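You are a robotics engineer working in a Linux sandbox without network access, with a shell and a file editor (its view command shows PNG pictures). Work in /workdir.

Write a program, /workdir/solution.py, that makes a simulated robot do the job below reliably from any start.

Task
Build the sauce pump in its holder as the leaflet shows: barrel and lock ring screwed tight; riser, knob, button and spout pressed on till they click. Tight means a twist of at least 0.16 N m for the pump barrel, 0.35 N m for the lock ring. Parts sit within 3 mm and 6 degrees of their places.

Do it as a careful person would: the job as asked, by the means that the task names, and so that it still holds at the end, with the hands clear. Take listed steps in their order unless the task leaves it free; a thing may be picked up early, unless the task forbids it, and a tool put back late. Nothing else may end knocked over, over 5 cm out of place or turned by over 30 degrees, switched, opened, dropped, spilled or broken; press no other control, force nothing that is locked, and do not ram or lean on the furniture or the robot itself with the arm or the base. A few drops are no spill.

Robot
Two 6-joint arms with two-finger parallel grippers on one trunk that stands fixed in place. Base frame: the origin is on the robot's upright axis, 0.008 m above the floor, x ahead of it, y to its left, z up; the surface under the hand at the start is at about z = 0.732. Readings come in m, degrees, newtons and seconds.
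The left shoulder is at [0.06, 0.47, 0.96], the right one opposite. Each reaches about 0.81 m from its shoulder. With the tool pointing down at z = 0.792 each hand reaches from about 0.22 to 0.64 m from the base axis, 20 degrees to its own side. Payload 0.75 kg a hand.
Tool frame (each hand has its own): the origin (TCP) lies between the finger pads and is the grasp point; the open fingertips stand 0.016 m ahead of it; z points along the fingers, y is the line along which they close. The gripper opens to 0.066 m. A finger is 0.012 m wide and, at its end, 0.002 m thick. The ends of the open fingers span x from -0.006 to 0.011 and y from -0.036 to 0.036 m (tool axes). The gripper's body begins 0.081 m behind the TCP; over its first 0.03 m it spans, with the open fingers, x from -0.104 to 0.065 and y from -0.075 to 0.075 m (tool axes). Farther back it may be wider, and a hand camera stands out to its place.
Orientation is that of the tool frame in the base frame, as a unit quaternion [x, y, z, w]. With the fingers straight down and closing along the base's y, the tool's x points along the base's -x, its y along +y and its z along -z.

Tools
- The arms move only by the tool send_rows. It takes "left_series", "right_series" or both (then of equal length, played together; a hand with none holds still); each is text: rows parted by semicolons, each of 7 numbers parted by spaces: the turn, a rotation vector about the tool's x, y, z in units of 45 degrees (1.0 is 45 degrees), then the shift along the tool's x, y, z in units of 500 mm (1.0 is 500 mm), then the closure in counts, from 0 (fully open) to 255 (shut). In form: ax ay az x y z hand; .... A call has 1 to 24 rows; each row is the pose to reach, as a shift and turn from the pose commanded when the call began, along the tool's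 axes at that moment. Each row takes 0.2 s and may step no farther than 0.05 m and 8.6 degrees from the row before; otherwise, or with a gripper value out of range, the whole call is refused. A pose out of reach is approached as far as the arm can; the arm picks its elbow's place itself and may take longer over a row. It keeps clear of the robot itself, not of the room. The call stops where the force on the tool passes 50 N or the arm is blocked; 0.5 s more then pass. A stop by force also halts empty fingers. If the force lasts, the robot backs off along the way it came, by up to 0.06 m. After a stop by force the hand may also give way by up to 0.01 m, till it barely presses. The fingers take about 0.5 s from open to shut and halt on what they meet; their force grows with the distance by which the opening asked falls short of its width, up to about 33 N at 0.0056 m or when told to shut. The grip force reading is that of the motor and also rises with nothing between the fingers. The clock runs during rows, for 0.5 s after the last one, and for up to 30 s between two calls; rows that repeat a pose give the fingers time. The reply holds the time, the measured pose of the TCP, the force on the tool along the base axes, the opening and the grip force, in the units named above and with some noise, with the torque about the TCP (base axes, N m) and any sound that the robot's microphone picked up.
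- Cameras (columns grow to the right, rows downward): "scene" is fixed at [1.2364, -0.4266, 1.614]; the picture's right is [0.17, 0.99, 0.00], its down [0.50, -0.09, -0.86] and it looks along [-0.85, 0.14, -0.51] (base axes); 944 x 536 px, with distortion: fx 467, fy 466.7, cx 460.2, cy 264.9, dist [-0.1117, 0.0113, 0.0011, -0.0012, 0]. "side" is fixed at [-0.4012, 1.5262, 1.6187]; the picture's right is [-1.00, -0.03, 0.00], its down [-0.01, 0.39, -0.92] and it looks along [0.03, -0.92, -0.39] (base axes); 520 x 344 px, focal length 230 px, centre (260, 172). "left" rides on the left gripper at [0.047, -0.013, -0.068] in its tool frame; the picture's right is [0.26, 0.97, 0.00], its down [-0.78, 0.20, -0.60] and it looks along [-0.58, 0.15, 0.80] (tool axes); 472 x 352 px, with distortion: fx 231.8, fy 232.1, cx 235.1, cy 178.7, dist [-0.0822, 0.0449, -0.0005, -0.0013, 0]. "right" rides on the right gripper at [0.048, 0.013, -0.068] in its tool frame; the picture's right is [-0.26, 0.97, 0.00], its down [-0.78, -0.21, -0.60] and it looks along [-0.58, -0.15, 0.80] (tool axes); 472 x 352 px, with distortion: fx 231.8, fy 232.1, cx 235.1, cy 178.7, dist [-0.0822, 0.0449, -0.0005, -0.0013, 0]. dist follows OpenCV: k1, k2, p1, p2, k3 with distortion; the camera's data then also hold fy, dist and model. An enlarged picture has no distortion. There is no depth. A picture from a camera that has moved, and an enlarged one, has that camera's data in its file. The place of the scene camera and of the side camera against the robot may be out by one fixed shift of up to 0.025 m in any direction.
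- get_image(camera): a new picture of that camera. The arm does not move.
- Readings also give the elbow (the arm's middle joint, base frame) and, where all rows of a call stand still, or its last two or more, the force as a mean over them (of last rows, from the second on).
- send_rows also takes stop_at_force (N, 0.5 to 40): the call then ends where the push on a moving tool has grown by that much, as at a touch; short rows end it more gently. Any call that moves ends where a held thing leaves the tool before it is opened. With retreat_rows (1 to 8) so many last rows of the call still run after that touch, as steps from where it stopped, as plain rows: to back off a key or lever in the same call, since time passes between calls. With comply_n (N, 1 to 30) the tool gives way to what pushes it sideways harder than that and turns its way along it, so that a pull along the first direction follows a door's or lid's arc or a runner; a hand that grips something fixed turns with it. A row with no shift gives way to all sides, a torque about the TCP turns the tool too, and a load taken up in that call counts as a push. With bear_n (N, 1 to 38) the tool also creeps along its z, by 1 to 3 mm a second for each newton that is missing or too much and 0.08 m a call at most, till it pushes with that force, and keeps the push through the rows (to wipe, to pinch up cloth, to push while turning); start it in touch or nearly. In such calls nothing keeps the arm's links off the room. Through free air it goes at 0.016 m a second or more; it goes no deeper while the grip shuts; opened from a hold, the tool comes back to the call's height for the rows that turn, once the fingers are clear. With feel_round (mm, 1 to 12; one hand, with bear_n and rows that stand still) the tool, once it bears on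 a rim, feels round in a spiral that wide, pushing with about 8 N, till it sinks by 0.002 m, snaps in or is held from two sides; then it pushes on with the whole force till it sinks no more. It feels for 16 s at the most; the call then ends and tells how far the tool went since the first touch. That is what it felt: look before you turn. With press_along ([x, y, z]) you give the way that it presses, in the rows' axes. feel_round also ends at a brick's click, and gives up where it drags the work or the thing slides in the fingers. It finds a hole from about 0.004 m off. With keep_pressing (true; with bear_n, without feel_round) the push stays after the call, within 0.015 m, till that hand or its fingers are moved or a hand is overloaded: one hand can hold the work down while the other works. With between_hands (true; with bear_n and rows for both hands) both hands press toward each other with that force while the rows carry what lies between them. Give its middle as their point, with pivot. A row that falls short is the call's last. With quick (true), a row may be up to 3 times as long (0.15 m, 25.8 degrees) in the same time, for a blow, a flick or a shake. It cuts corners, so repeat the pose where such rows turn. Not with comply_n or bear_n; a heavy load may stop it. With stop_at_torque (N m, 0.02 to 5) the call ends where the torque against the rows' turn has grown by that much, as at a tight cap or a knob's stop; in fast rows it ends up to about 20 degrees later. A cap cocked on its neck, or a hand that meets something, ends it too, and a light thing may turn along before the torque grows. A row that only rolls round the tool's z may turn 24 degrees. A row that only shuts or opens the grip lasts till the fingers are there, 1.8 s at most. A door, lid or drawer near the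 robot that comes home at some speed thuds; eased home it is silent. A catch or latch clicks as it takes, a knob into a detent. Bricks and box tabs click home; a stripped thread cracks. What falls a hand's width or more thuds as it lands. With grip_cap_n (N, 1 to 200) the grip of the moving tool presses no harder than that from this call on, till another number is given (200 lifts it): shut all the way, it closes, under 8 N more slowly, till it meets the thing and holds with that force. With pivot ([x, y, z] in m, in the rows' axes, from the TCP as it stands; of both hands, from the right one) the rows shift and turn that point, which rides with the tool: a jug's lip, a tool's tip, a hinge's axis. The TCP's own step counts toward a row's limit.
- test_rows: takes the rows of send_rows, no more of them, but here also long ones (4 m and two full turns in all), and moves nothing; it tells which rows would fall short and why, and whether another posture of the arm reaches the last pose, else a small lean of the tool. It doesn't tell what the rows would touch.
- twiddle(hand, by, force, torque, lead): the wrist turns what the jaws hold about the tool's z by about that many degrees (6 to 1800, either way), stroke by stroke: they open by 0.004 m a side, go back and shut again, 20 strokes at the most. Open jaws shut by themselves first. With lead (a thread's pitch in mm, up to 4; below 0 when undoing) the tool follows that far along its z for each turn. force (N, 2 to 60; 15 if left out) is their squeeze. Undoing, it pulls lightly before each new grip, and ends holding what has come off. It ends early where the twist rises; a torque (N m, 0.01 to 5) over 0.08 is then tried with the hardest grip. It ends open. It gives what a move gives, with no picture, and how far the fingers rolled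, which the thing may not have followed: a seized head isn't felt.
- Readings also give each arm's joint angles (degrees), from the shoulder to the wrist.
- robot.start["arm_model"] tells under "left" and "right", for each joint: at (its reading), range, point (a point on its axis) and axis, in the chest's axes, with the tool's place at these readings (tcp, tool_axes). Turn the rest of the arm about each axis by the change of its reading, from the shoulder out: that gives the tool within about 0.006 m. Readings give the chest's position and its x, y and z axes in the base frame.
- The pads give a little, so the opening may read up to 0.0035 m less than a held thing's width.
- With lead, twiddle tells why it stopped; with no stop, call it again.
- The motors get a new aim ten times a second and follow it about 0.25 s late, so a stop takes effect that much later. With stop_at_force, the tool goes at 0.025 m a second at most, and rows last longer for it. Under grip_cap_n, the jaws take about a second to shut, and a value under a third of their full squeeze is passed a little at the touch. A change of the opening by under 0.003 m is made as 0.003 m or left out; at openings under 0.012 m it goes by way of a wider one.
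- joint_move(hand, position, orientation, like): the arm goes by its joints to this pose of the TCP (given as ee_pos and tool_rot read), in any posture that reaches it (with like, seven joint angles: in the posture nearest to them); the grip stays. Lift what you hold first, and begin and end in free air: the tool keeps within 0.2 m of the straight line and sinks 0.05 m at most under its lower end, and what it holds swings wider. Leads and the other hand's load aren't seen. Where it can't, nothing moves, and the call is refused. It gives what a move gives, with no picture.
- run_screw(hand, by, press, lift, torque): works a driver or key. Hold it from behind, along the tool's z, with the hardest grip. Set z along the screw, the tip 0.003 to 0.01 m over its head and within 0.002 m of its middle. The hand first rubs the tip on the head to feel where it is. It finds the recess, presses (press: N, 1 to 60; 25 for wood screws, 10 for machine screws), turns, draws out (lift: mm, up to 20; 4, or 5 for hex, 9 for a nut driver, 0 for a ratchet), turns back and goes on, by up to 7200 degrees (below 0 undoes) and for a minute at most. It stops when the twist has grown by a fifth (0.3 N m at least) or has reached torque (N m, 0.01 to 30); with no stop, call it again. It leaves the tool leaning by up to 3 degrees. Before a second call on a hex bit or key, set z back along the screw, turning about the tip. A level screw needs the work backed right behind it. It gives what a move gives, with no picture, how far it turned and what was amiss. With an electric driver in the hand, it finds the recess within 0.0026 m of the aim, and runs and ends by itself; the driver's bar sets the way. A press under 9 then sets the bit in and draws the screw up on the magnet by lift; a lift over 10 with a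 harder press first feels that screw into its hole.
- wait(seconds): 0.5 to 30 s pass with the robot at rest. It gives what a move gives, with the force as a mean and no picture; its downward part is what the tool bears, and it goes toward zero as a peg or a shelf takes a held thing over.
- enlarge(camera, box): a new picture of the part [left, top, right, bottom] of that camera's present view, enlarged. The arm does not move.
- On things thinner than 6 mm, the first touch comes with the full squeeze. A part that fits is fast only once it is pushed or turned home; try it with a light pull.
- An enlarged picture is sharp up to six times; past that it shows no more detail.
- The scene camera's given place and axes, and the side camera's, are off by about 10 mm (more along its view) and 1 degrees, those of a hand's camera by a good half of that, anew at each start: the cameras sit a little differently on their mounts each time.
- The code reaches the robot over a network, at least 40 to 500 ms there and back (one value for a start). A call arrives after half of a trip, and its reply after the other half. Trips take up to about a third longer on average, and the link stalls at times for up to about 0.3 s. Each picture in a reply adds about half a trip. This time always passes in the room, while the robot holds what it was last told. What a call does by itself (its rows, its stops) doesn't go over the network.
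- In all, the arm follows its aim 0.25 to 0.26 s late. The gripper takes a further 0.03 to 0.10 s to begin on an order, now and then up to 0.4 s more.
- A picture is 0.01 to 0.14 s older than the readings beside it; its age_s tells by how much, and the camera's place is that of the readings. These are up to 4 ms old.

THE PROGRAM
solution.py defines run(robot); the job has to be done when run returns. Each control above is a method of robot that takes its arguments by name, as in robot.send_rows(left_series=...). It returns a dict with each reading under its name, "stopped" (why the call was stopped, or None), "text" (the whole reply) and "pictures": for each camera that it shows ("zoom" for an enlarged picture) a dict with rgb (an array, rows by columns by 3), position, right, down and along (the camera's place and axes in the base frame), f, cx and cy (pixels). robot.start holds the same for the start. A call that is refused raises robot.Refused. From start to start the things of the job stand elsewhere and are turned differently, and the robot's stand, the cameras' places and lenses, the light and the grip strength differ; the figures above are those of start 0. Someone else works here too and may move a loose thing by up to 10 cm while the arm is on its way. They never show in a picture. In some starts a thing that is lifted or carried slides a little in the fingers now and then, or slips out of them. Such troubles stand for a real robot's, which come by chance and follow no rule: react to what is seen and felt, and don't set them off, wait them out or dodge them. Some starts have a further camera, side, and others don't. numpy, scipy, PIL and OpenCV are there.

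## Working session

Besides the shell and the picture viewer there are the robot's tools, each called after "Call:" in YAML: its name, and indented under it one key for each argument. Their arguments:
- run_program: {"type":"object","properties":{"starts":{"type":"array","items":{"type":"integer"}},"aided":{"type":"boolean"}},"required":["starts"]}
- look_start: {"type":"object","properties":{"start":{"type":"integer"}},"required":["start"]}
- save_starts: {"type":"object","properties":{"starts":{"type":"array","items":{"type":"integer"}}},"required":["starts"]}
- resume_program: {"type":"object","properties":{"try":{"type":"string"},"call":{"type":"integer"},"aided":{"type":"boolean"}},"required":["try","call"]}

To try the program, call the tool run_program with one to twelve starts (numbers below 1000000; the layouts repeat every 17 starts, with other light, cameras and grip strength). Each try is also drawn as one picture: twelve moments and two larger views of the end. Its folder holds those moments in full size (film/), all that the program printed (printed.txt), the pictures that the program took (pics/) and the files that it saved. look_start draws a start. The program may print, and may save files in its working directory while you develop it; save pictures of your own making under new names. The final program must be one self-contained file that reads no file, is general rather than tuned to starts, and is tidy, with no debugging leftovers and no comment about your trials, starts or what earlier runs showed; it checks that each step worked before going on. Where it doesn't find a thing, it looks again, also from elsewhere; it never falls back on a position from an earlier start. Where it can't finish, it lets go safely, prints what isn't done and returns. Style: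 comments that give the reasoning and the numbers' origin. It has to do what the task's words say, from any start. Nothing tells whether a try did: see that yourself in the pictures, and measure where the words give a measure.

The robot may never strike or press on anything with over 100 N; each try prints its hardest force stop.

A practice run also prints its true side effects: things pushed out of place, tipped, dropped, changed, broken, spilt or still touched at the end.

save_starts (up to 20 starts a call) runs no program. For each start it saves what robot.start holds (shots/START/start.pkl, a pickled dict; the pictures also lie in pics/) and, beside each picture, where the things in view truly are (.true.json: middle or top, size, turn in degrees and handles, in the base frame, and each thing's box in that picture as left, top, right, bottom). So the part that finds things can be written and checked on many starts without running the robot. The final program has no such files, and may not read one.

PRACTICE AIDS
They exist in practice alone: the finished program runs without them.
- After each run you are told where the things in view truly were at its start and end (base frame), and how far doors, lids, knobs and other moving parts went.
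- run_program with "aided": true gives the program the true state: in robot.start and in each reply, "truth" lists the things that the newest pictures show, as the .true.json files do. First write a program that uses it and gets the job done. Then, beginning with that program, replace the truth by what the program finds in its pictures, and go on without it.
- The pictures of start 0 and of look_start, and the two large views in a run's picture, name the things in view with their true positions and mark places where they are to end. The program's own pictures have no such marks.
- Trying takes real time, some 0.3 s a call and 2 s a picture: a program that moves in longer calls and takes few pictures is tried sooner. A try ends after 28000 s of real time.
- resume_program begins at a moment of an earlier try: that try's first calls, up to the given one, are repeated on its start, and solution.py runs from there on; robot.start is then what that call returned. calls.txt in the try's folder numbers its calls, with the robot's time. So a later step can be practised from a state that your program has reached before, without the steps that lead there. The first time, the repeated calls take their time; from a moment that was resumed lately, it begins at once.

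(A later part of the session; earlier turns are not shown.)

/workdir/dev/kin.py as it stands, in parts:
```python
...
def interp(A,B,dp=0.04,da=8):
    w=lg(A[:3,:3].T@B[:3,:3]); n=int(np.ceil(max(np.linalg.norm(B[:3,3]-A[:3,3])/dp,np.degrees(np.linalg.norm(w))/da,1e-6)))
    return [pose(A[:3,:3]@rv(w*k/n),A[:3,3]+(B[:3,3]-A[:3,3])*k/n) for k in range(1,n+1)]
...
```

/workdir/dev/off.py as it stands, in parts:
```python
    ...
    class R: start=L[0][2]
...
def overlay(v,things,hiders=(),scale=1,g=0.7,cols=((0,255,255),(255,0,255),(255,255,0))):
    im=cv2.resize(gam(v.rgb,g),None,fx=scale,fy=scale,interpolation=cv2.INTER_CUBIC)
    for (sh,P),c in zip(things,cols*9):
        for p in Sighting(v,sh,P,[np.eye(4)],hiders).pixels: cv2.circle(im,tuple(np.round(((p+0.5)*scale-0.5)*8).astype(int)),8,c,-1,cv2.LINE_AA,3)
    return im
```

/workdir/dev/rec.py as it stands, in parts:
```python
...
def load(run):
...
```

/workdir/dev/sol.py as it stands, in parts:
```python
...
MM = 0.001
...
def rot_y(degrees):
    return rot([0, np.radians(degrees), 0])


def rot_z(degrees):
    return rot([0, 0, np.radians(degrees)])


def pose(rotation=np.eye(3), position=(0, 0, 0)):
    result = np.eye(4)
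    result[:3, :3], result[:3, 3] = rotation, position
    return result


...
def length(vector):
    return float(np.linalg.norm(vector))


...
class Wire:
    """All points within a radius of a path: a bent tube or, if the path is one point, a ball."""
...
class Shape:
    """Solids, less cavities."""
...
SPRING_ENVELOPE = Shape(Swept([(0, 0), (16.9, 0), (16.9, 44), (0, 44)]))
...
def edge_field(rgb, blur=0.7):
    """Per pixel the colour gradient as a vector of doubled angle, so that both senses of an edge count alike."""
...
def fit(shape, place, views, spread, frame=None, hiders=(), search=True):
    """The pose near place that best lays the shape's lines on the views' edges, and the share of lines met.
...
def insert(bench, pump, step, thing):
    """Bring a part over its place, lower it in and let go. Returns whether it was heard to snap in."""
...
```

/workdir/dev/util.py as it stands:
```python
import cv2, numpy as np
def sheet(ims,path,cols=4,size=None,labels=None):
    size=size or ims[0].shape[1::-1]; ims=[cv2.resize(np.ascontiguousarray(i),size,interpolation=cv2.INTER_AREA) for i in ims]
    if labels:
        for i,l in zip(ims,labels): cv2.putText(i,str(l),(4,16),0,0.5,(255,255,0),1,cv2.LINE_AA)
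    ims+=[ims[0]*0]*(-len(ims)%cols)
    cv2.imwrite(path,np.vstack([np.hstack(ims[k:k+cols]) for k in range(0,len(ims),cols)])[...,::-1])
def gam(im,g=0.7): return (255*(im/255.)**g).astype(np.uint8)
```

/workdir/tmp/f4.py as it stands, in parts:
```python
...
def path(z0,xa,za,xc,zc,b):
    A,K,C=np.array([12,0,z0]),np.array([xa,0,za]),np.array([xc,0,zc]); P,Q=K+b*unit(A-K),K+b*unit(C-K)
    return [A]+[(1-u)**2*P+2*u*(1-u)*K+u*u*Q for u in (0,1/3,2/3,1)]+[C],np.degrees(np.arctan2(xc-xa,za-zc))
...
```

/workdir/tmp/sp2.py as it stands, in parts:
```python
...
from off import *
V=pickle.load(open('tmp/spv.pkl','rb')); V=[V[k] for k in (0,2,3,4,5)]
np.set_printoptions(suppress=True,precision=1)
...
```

View /workdir/tmp/a.png

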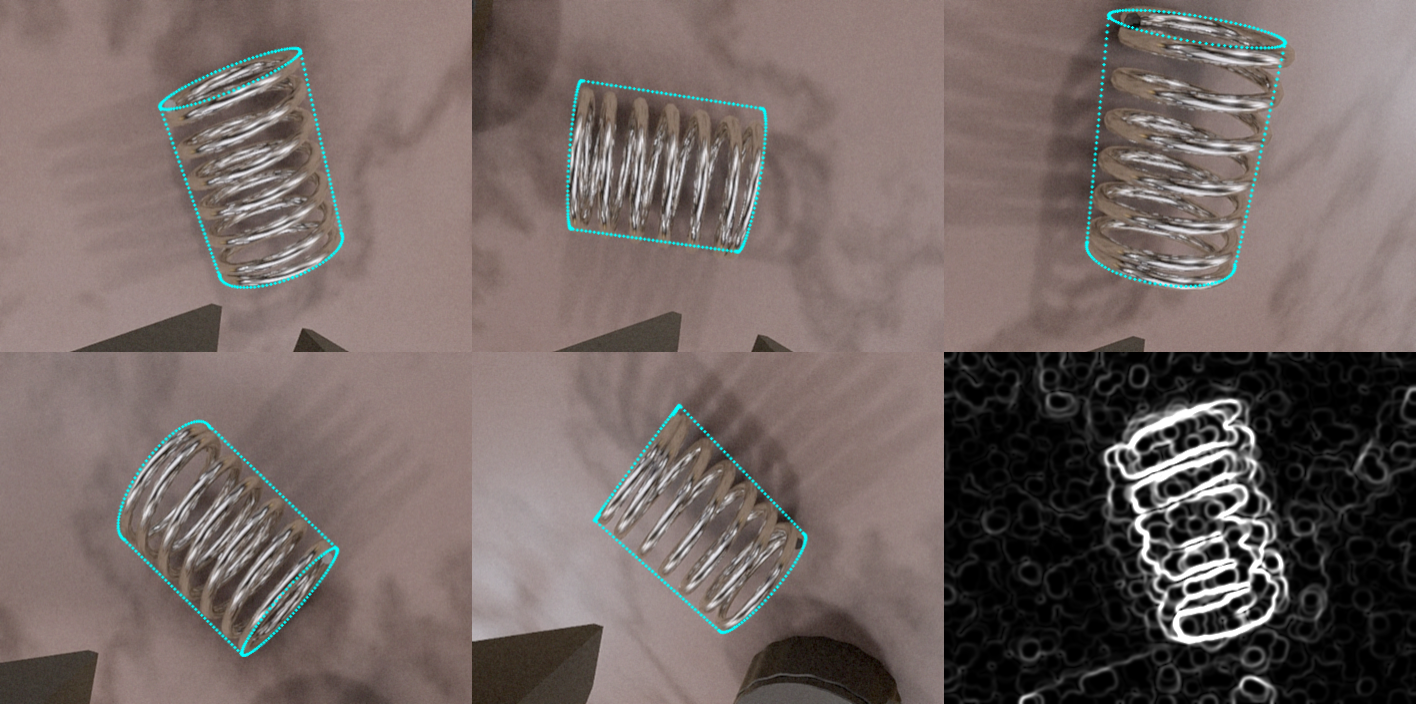

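```bash
cd /workdir && cat > tmp/sp3.py <<'E'
import sys,re,glob,os; sys.path.insert(0,'dev')
from off import *
V=pickle.load(open('tmp/spv.pkl','rb')); V=[V[k] for k in (0,2,3,4,5)]
np.set_printoptions(suppress=True,precision=1)
def helix(n=7,e=.75,pe=3.4,R=15.2,r=1.6,H=45,hand=1):
    t=np.linspace(0,n,int(n*24)+1); z=np.interp(t,[0,e,n-e,n],[r,r+e*pe,H-r-e*pe,H-r])
    return Shape(Wire(np.c_[R*np.cos(2*np.pi*t),hand*R*np.sin(2*np.pi*t),z],r))
def P(yaw,sh,roll,d=(0,0,0)): R=rot_z(yaw)@rot_y(90)@rot_z(roll); return pose(R,np.array([.5094,.2803,.7496])+np.array(d)*MM-R@sh.middle)
best=(0,)
for kw in (dict(),dict(hand=-1),dict(n=6.5),dict(n=7.5),dict(n=7,e=.5,pe=1),dict(n=7,e=1),dict(n=7,e=.75,pe=1)):
    E=helix(**kw); t=time.time()
    r=[fit(E,P(131,E,ro),V[:2],(1.5,1.5,1.5,2,2,10),P(131,E,ro)@pose(position=E.middle)) for ro in range(0,360,30)]; print(kw,[round(s,2) for _,s in r],round(time.time()-t,1))
    q,s=max(r,key=lambda e:e[1]); best=max(best,(s,E,q),key=lambda e:e[0])
_,E,B=best; ims=[]
for v in V:
    q,s=fit(E,B,[v],(1,1,1,1,1,1)); print(round(s,2)); ims.append(overlay(v,[(E,q)]))
sheet(ims,'tmp/a.png',3,(472,352),['']*6)
def busy2(field,pixel,c,o,h):
    disc=lambda w:cv2.getStructuringElement(cv2.MORPH_ELLIPSE,(int(w/pixel)|1,)*2)
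    s=np.hypot(field[...,0],field[...,1]); b=cv2.morphologyEx(cv2.GaussianBlur(s/(s+h),(0,0),1),cv2.MORPH_CLOSE,disc(c*MM))
    return edge_field(np.dstack([256*cv2.morphologyEx(b,cv2.MORPH_OPEN,disc(o*MM))**2]*3),1.5 if h==.5 else 3)
raw=[v.edges for v in V]; E=SPRING_ENVELOPE
for c,o,h in((3,4,.5),(5,4,.5),(8,6,.5),(5,6,.3),(8,8,.3)):
    for v,e in zip(V,raw): v.edges=busy2(e,length(v.eye-[.509,.276,.746])/v.focal[0],c,o,h)
    print(c,o,h,[round(fit(E,P(135,E,0,(2,-2,0)),[v],(3,3,1,1,1,4))[1],2) for v in V],[round(fit(E,P(40,E,0),[v],(3,3,1,1,1,4))[1],2) for v in V])
E
export OMP_NUM_THREADS=1; python3 tmp/sp3.py
```

```text
{} [0.27, 0.27, 0.27, 0.28, 0.28, 0.26, 0.28, 0.26, 0.27, 0.25, 0.28, 0.27] 3.2
{'hand': -1} [0.26, 0.27, 0.26, 0.27, 0.25, 0.27, 0.26, 0.26, 0.26, 0.25, 0.27, 0.27] 3.2
{'n': 6.5} [0.33, 0.34, 0.34, 0.33, 0.34, 0.35, 0.36, 0.34, 0.35, 0.35, 0.27, 0.26] 3.1
{'n': 7.5} [0.27, 0.27, 0.24, 0.26, 0.27, 0.26, 0.26, 0.26, 0.26, 0.26, 0.26, 0.28] 3.3
{'n': 7, 'e': 0.5, 'pe': 1} [0.26, 0.28, 0.28, 0.29, 0.29, 0.28, 0.29, 0.25, 0.26, 0.28, 0.27, 0.27] 3.2
{'n': 7, 'e': 1} [0.29, 0.29, 0.3, 0.28, 0.3, 0.29, 0.29, 0.27, 0.25, 0.27, 0.27, 0.29] 3.1
{'n': 7, 'e': 0.75, 'pe': 1} [0.33, 0.34, 0.35, 0.36, 0.34, 0.34, 0.27, 0.27, 0.28, 0.27, 0.33, 0.33] 3.1
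0.38
0.35
0.42
0.37
0.34
3 4 0.5 [0.26, 0.25, 0.26, 0.29, 0.26] [0.16, 0.12, 0.15, 0.13, 0.15]
5 4 0.5 [0.26, 0.26, 0.23, 0.28, 0.3] [0.14, 0.1, 0.13, 0.12, 0.15]
8 6 0.5 [0.2, 0.22, 0.22, 0.3, 0.33] [0.16, 0.16, 0.09, 0.09, 0.14]
5 6 0.3 [0.21, 0.25, 0.21, 0.24, 0.3] [0.09, 0.09, 0.12, 0.1, 0.14]
8 8 0.3 [0.19, 0.23, 0.2, 0.23, 0.25] [0.1, 0.11, 0.09, 0.11, 0.14]
```

View /workdir/tmp/a.png

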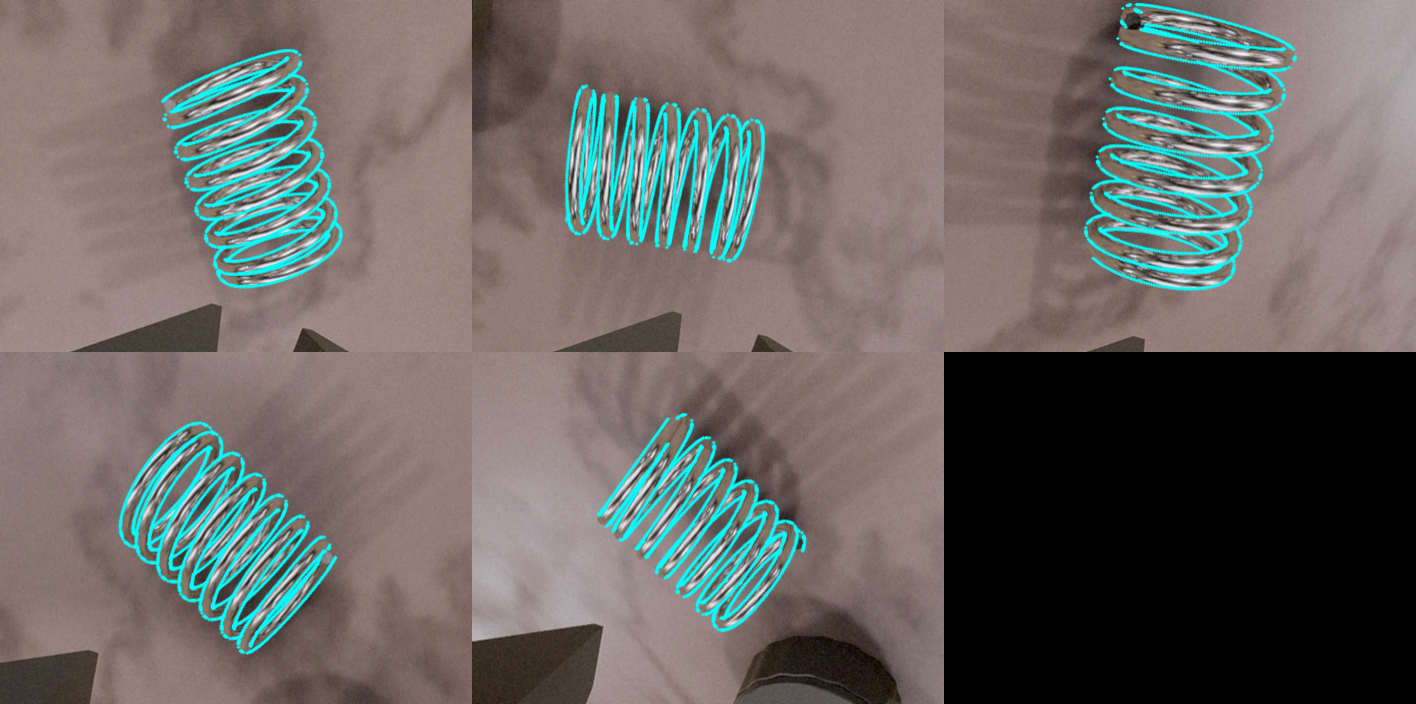

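```bash
cd /workdir && wc -l src/*.py
```

```text
   106 src/a_geometry.py
   286 src/b_arm.py
    64 src/c_view.py
    96 src/d_calibrate.py
   179 src/e_shapes.py
   139 src/f_parts.py
    27 src/g_gripper.py
   134 src/h_fit.py
   195 src/i_find.py
   177 src/j_bench.py
   169 src/k_search.py
   222 src/l_plan.py
   222 src/m_handle.py
   429 src/n_build.py
  2445 total
```

```bash
cd /workdir && cat src/n_build.py
```

```text
# ---------------------------------------------------------------- building the pump

class Step:
    """How a part goes into the pump, in millimetres in the pump's frame.

    Its foot passes the first rim at the height mouth and ends at seat; the landmark is the part that shows where.
    It is let go short above the seat: there its thread begins, or the fingers can follow no farther.
    Below the height rubs its seal grips the rod.
    """

    def __init__(self, kind, landmark, x, mouth, seat, short=0, opening=12, snaps=False, torque=0.0, rubs=0):
        self.kind, self.landmark, self.snaps, self.torque = kind, landmark, snaps, torque
        self.seat = pose(position=np.array([x, 0, seat]) * MM)
        self.depth, self.short, self.opening = (mouth - seat - short) * MM, short * MM, opening * MM
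        self.rubbing, self.thread = (rubs - seat) * MM, self.short if torque else 0

    def goal(self, pump):
        return Stop(shifted(pump.place @ self.seat, self.short * UP), 0, self.depth + 22 * MM, self.opening)

    def holds(self, pump, thing):
        """Whether a part sits at this place, or on its thread, as closely as the cameras can tell."""
        place = shifted(pump.place @ self.seat, self.thread * UP)
        found = self.kind.like(thing.place, place)
        shift = apply(found, thing.shape.middle) - apply(place, thing.shape.middle)
        return length(shift[:2]) < 5 * MM and abs(shift[2]) < 4 * MM and distance(place, found)[1] < 6


# The order is the leaflet's.
STEPS = (Step(BLOCK, HOLDER, 0, 18, 5),
         Step(BALL, BLOCK, 0, 39, 17, short=17, opening=5),
         Step(BALL, BLOCK, SPAN, 39, 17, short=22, opening=5),
         Step(BARREL, BLOCK, 0, 39, 27, short=4, opening=24, torque=0.16),
         Step(RISER, BLOCK, SPAN, 39, 27, opening=20, snaps=True),
         Step(SPRING, BARREL, 0, 128, 27, short=76, opening=6),
         Step(PISTON, BARREL, 0, 128, 72),
         Step(GUIDE, BARREL, 0, 178, 118, rubs=163),
         Step(LID, GUIDE, 0, 178, 112),
         Step(LOCK_RING, GUIDE, 0, 178, 115, short=6, torque=0.35),
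         Step(RING, LOCK_RING, 0, 178, 142),
         Step(RING, LOCK_RING, 0, 178, 151),
         Step(KNOB, RING, 0, 178, 167, snaps=True),
         Step(BUTTON, KNOB, 0, 190, 185, snaps=True),
         Step(SPOUT, RISER, SPAN, 136, 119, snaps=True))
PITCH = 2 * MM
HOLD_DOWN = 12  # newtons that keep the loose valve block in its holder while a thread is turned
PRESSES = range(8, 45, 6)  # newtons; a push fit takes up to about 32
PRESSING_HEIGHT = {RISER: 109 * MM, KNOB: 18 * MM, BUTTON: 15 * MM, SPOUT: 32 * MM}
TURNING_HEIGHT = {BARREL: 86 * MM, LOCK_RING: 21 * MM}  # where the TCP sets the pads on the part's widest ring


class Pump:
    """The parts mounted so far. They move as one, as the valve block has some play in the holder."""

    def __init__(self, bench):
        if not any(thing.kind is HOLDER for thing in bench.things):
            bench.things.append(find_again(bench, HOLDER))
        self.holder = holder = next(thing for thing in bench.things if thing.kind is HOLDER)
        self.parts = []
        self.place = pose(rot_z(bearing(holder.place[:3, 0])), holder.place[:3, 3])

    def part(self, kind):
        return [thing for thing in (self.holder, *self.parts) if thing.kind is kind][-1]

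    def loose(self, bench, *kinds):
        return [thing for thing in bench.things if thing.kind in kinds and thing not in self.parts]

    def move(self, change):
        self.place = change @ self.place
        for thing in self.parts:
            thing.place = change @ thing.place


def peek(bench, thing, marks):
    """Take a close-up of these points of a thing, moving the hand aside just so far that its load does not hide them."""
    arm, points, choices = bench.working, bench.obstacles(), []
    room = bench.clearance(arm, arm.q, points).clip(max=SAFE) - 5 * MM
    for reach, heading in [(0, 0), *itertools.product((0.02, 0.04, 0.06, 0.09, 0.12), range(0, 360, 30))]:
        q, fine = arm.solve(shifted(arm.tool, rot_z(heading) @ [reach, 0, 0]))
        if not reach or fine and np.all(bench.clearance(arm, q, points) > room):
            view = View(arm.lens, arm, arm.as_read(q))
            hiders = view.hiders + bench.hiders(thing, bench.held) + [(bench.held.shape, view.tool @ bench.grip)]
            hidden = [shape.hides(apply(inverse(place), marks), apply(inverse(place), view.eye)) for shape, place in hiders]
            shown = (view.contains(view.project(marks), 8) & ~np.any(hidden, axis=0)).mean()
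            again = any(length(view.eye - other.eye) < 15 * MM for other in thing.views)
            choices.append((shown - 4 * reach - 0.05 * strain(q) - 0.5 * again, q, shown, reach))
    _, q, shown, reach = max(choices, key=itemgetter(0))
    log(" peek", round(shown, 2), reach)
    arm.follow(arm.arc(arm.q, q, 15 * MM))
    bench.held.place = arm.tool @ bench.grip
    thing.views.append(arm.close_up(marks, 1.5))


def locate_mouth(bench, pump, step):
    """Measure the pump's place from the posture that will mount the part, so that the arm's own errors cancel."""
    landmark, mouth = pump.part(step.landmark), apply(pump.place @ step.seat, (step.short + step.depth) * UP)
    away = np.linalg.norm((landmark.skin - mouth) * [1, 1, 3], axis=1)
    marks, landmark.views = landmark.skin[away < away.min() + 15 * MM], []
    for _ in range(3):
        peek(bench, landmark, marks[::len(marks) // 40 + 1])
        turn = 0.7 if landmark.kind.symmetry == "none" else 0.001
        place, share = fit(landmark.shape, landmark.place, landmark.views[-1:], (1.8, 1.8, 2.5, 0.001, 0.001, turn),
                           hiders=bench.hiders(landmark))
        log(" mouth", round(share, 2), (place[:3, 3] - landmark.place[:3, 3]) / MM)
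        if share > FOUND:
            change = place @ inverse(landmark.place)
            pump.move(change)
            landmark.place = place
            return change
    raise Trouble(f"the {step.landmark.name} does not show where it should")


def snap_home(bench, place):
    """Press the held part ever harder until it is heard to snap in, or slides in the fingers."""
    for force in PRESSES:
        if bench.working.snaps or glide(bench, place, [height_over(bench, place) - 1 * MM] * 3, force) < -5 * MM:
            break
    trace()


def press(bench, thing):
    """Press a part home with the tips of the shut fingers."""
    top, points, choices = apply(thing.place, PRESSING_HEIGHT[thing.kind] * UP), bench.obstacles(thing), []
    tip = np.array([PAD_X, 0, TIP_Z])
    for arm, lean, heading in itertools.product(bench.arms, range(0, 46, 5), SPINS):
        tool = tool_pose(top, heading, lean) @ pose(position=-tip)
        q, fine = arm.solve([tool, shifted(tool, 25 * MM * UP)])
        if fine.all() and elbow_room(points, tool, 0, 0) > 2 * MM:
            choices.append(((lean / 25) ** 2 + strain(q).max(), arm, tool))
    if not choices:
        raise Trouble("no hand can press it")
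    _, arm, tool = min(choices, key=itemgetter(0))
    bench.travel(arm, arm.postures(shifted(tool, 25 * MM * UP)), 0)
    arm.settle(shifted(tool, 7 * MM * UP), -UP, 1.2 * MM, tip)
    arm.snaps = 0
    for force in (0, 2, 4, *PRESSES):
        if not arm.snaps and length((arm.tool - tool)[:2, 3]) < 5 * MM:
            arm.bear([shifted(tool, (arm.tool[2, 3] - tool[2, 3] - (2 if force < 8 else 1) * MM) * UP)] * 3, force, tip)
            log(" press", force, miss(arm, tool), arm.force, extra(arm))
    arm.bear([arm.tool] * 2, 0)
    arm.move(shifted(tool, 25 * MM * UP), 8 * MM)
    if not arm.snaps:
        print(f"The {thing.kind.name} was pressed on firmly, but no click was heard.")


def draw_out(bench, place, depth):
    """Lift the held part straight out of a place. Returns whether it came clear."""
    arm = bench.working
    for more in (18 * MM, 30 * MM):
        heights = np.linspace(height_over(bench, place), depth + more, 14)
        arm.follow(arm.postures([shifted(place, height * UP) @ inverse(bench.grip) for height in heights]))
        if height_over(bench, place) > depth + 8 * MM:
            return True
    return False


def insert(bench, pump, step, thing):
    """Bring a part over its place, lower it in and let go. Returns whether it was heard to snap in."""
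    place = bring(bench, thing, step.goal(pump))
    arm = bench.working
    place = locate_mouth(bench, pump, step) @ place
    arm.move(shifted(place, (step.depth + 18 * MM) * UP) @ inverse(bench.grip), 12 * MM)
    arm.settle(shifted(place, (step.depth + 4 * MM) * UP) @ inverse(bench.grip), -UP, 0.8 * MM, bench.grip[:3, 3])
    arm.snaps = 0
    try:
        # Heights are known to 2 mm or so. Apart from the button's, no rim is under 7 mm above a part's place.
        lowest, home = (1 if step.short > step.thread else -4) * MM, min(4.5 * MM, 0.6 * step.depth)
        if step.depth:
            place = feed(bench, place, lowest, home, step.rubbing)
        if step.snaps:
            snap_home(bench, place)
    except Lost:
        raise
    except Trouble:
        trace()
        # A part that grips the rod is left there, as it would draw the piston out.
        if not arm.snaps and height_over(bench, place) > step.rubbing and draw_out(bench, place, step.depth):
            raise
    log(" release", true(thing.kind.name))
    let_go(bench, step.opening)
    return arm.snaps > 0


def confirm(bench, pump, step, thing):
    """Look whether a part that was let go has come to its place: from where the hand is, then from elsewhere."""
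    expected = thing.kind.like(shifted(pump.place @ step.seat, step.thread * UP))
    for slant in (None, 5, 35):
        thing.place = expected
        if slant:
            bench.look(thing, slant)
        else:
            bench.snap(bench.working, thing)
        share = bench.measure(thing, (1.5, 1.5, 1.5, 2, 2, 2), 1)
        log(" after", round(share, 2), fmt(inverse(expected) @ thing.place), true(thing.kind.name))
        if share > FOUND and step.holds(pump, thing):
            return
    raise Lost("it does not show at its place")


def longest_stroke(bench, thing):
    """The arm and its poses, 4 degrees apart, that turn a mounted part farthest clockwise.

    An upright hand only rolls its wrist. Where the arms are too short for that, a leaning hand circles the part.
    """
    points, centre, best = bench.obstacles(thing), apply(thing.place, TURNING_HEIGHT[thing.kind] * UP), (0, None, None)
    for arm, lean, roll in itertools.product(bench.arms, range(0, 41, 5), (0, 180)):
        tools = np.array([tool_pose(centre, -heading, lean, roll) for heading in range(0, 720, 4)])
        q, fine = arm.solve([tools, drawn_back(tools, 22 * MM)])
        good = fine.all(0) & (strain(q).max(0) < 1.2)
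        good[1:] &= np.abs(np.diff(q[0], axis=0)).max(1) < 0.3
        for run in np.split(np.arange(len(tools)), np.nonzero(~good)[0]):
            run = run[1:73]
            merit = len(run) * np.exp(-lean / 30 - strain(q[0, run]).sum() / (len(run) + 1))
            if merit > best[0] and all(elbow_room(points, tool, FULL_GAP, FULL_GAP) > 0 for tool in tools[run[::4]]):
                best = merit, arm, tools[run]
    if best[1] is None:
        raise Trouble("no hand can turn it")
    return best[1:]


def turn(arm, first, span, left, torque, force):
    """Turn the gripped part by up to span degrees. Returns how far it went, whether it is tight and whether the pads slid.

    The twist is read between short calls, as a stop on torque misses a thread that is tight from the outset.
    The calls get shorter still when few degrees of the thread are left.
    """
    # The joints' friction shows in the reading, the more so the more the hand leans.
    friction = 0.12 + 0.12 * length(first[:2, 2])
    start, width, angle, firm, miss = shifted(first, (arm.tool[2, 3] - first[2, 3]) * UP), arm.gap, 0, 0, np.zeros(3)
    arm.bear([start] * 2, force)
    while angle < span and firm < 2 and abs(arm.gap - width) < 2 * MM and length(miss) < 4.5 * MM:
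        step = 1 if arm.moment[2] > friction + 0.13 else np.clip(left - angle - 20, 4, 32)
        angles = np.linspace(angle, min(angle + step, span), int(step / 4) + 2)[1:]
        tools = [shifted(turned(start, rot_z(-each), start[:3, 3]), -PITCH * each / 360 * UP) for each in angles]
        arm.bear(tools, force)
        angle, miss = angles[-1], (arm.tool - tools[-1])[:3, 3]
        firm = firm + 1 if arm.moment[2] > torque + friction + 0.12 else 0
        _tr.append(f"{angle:.0f}:{arm.moment[2]:.2f}/{arm.force[2]:.0f}/{distance(arm.tool, tools[-1])[1]:.1f}/{distance(arm.tool, tools[-1])[0] / MM:.1f}{extra(arm)}")
    trace()
    arm.bear([arm.tool] * 2, 0)
    return angle, firm >= 2, miss[2] < -3.5 * MM


def screw(bench, pump, step, thing):
    """Turn a part that stands on its thread until it is tight, stroke by stroke."""
    arm, tools = longest_stroke(bench, thing)
    log(" stroke", arm.name, len(tools) * 4, "lean", round(angle_between(tools[0][:3, 2], -UP)), np.degrees(arm.solve(tools[[0, -1]])[0]).round().tolist())
    seat, begun, force = pump.place @ step.seat, thing.place, HOLD_DOWN
    left = 360 * (begun - seat)[2, 3] / PITCH
    bench.travel(arm, arm.postures(drawn_back(tools[0], 45 * MM)), FULL_GAP)
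    while True:
        first = shifted(tools[0], (thing.place - begun)[:3, 3])
        arm.settle(first, first[:3, 2], 1.5 * MM)
        arm.set_gap(0)
        angle, tight, slid = turn(arm, first, 4 * len(tools) - 4, left, step.torque, force)
        left -= angle
        thing.place = shifted(seat, PITCH * max(left, 0) / 360 * UP)
        # Slippery pads need their hold for the twist. A thread may take up to a turn to catch.
        force, done = max(force - 4 * slid, 4), tight or left < -400
        arm.set_gap(FULL_GAP)
        arm.move(drawn_back(arm.tool, (45 if done else 22) * MM), 8 * MM)
        if done:
            break
        arm.follow(arm.postures(drawn_back(tools[:int(angle / 4) + 1:2][::-1], 22 * MM)))
    log(" tight", tight, left, force, true(thing.kind.name))
    if not tight:
        print(f"The {thing.kind.name} was turned until the fingers slipped, but the full twist was not felt.")


def in_the_way(bench, pump, ghost, thing):
    """Whether a part lies where these points of the pump will be, or will be hard to take once they are there."""
    away = cKDTree(ghost).query(thing.skin)[0].min()
    # The fingers that set the valve block down come to just above the holder's wall, which a ball hardly tops.
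    if away < (6 if thing.kind is BALL else 25) * MM or away > 0.25:
        return away < 0.25
    choices, points = sorted(picks(bench, thing), key=itemgetter(0)), bench.obstacles(thing)

    def easiest(*clouds, best=np.inf):
        for hold in choices:
            if hold.cost < best:
                best = min(best, hold.cost + sum(crowding(cloud, hold) for cloud in clouds))
        return best

    if easiest(points) == np.inf:
        points = bench.obstacles(*pump.loose(bench, *PARTS))
    limit = easiest(points) + STOPOVER
    return limit <= easiest(points, ghost, best=limit) < np.inf


def blocker(bench, pump, step, thing):
    """A loose part near this one or near its goal, without which there would be a way; or None."""
    goal, others = step.goal(pump), [other for other in pump.loose(bench, *PARTS) if other is not thing]
    for other in sorted(others, key=lambda other: cdist(other.skin, [thing.middle, goal.place[:3, 3]]).min())[:5]:
        bench.things.remove(other)
        first = cheapest_chain(bench, thing, goal, free_stops(bench, thing), False)[1]
        bench.things.append(other)
        if first:
            return other
    return None


def find_on_pump(bench, pump, step):
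    """A part that sits anywhere on its way into the pump, or None."""
    for height in np.arange(step.thread, step.short + step.depth + 10 * MM, 20 * MM):
        merit, thing = examine(bench, step.kind, [shifted(pump.place @ step.seat, (height + more * MM) * UP) for more in (0, -7, 7)])
        if merit > FOUND:
            return thing
    return None


def recover(bench, pump, step, thing, ghost):
    """Find a part that got lost, on its way from where it was last seen to where its ghost is."""
    bench.things.remove(thing)
    if length((ghost.middle - apply(pump.place @ step.seat, thing.shape.middle))[:2]) < 20 * MM:
        bench.ghosts = [ghost]
        found = find_on_pump(bench, pump, step)
    else:
        merit, found = examine(bench, thing.kind, [thing.place]) if sunk(bench, thing.kind, thing.place) > -15 * MM else (0, None)
        found = merit > 1.3 * FOUND and found
    found = found or find_again(bench, step.kind, thing.middle, ghost.middle)
    thing.place, thing.views, bench.ghosts = found.place, found.views, []
    bench.things.append(thing)
    log("found", thing.middle, true(thing.kind.name))


def persist(bench, pump, step, thing, action, clearing=False):
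    """Carry out an action on a part. If it goes wrong, start over, and first find the part unless it is still held."""
    for tries_left in reversed(range(7)):
        try:
            return action(bench, pump, step, thing)
        except Trouble as trouble:
            print(f"{thing.kind.name}: {trouble}")
            log("TROUBLE", trouble, true(thing.kind.name), extra(bench.working))
            ghost = Thing(step.kind, bench.working.tool @ bench.grip if bench.held else thing.place)
            if isinstance(trouble, Lost) or not bench.held:
                free_hand(bench)
            if not tries_left:
                raise
            other = isinstance(trouble, Barred) and not (clearing or bench.held) and blocker(bench, pump, step, thing)
        if other:
            log("ASIDE blocker", other.kind.name)
            persist(bench, pump, [later for later in STEPS if later.kind is other.kind][-1], other, set_aside, True)
        elif not bench.held:
            recover(bench, pump, step, thing, ghost)


def set_aside(bench, pump, step, thing):
    bring(bench, thing, step.goal(pump), aside=True)


def set_in(bench, pump, step, thing):
    """Get a part to its place. Returns whether it was heard to snap in."""
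    if not bench.held and step.holds(pump, thing):
        return False
    snapped = insert(bench, pump, step, thing)
    confirm(bench, pump, step, thing)
    return snapped


def fasten(bench, pump, step, thing):
    """Screw or press on a part that is in place. It is not taken off again, as the valve block would come along."""
    thing.place = shifted(pump.place @ step.seat, step.thread * UP)
    for tries_left in reversed(range(3)):
        try:
            return screw(bench, pump, step, thing) if step.torque else press(bench, thing)
        except Trouble as trouble:
            print(f"{thing.kind.name}: {trouble}")
            log("TROUBLE", trouble, true(thing.kind.name), extra(bench.working))
            free_hand(bench)
            if not tries_left:
                raise
        check_pump(bench, pump)


def check_pump(bench, pump):
    """Look whether the valve block still sits in its holder."""
    block = pump.part(BLOCK)
    bench.look(block, 45)
    place, share = fit(block.shape, block.place, block.views[-1:], (2, 2, 1, 1, 1, 1), hiders=bench.hiders(block))
    if share < FOUND or BLOCK.apart(place, block.place) > 6 * MM:
        raise Trouble("the valve block has left its holder")


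def carry_out(bench, pump, step):
    """One step of the leaflet, after moving the later parts that it would cover up."""
    if step.kind in (BLOCK, BARREL, RISER, LID):
        ghost = apply(pump.place @ step.seat, step.kind.shape.skin)
        for later in STEPS[STEPS.index(step) + 1:]:
            for thing in pump.loose(bench, later.kind):
                if in_the_way(bench, pump, ghost, thing):
                    log("ASIDE", thing.kind.name)
                    persist(bench, pump, later, thing, set_aside)
    if not pump.loose(bench, step.kind):
        bench.things.append(find_again(bench, step.kind))
    thing = pump.loose(bench, step.kind)[0]
    snapped = persist(bench, pump, step, thing, set_in)
    if step.torque or step.snaps and not snapped:
        fasten(bench, pump, step, thing)
    thing.place = pump.place @ step.seat
    pump.parts.append(thing)


def withdraw(bench):
    """Put down what is still held, and take the hands clear."""
    for _ in range(3):
        if bench.held:
            points = bench.obstacles()
            choices = [hold for stop in free_stops(bench, bench.held) + [Stop(bench.origin, 5 * STOPOVER)] for hold in puts(bench, stop)]
            if choices:
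                put_down(bench, min(choices, key=lambda hold: hold.cost + crowding(points, hold)))
    if bench.working:
        bench.travel(bench.working, PARKED)


def run(robot):
    bench, steps = Bench(robot), list(STEPS)
    try:
        take_stock(bench)
        pump = Pump(bench)
        while steps:
            carry_out(bench, pump, steps[0])
            del steps[0]
    except (Trouble, robot.Refused) as trouble:
        print(f"Stopped: {trouble}. Not done:", ", ".join(step.kind.name for step in steps))
    try:
        withdraw(bench)
    except (Trouble, robot.Refused) as trouble:
        print(f"The hands are not back at rest: {trouble}")
```

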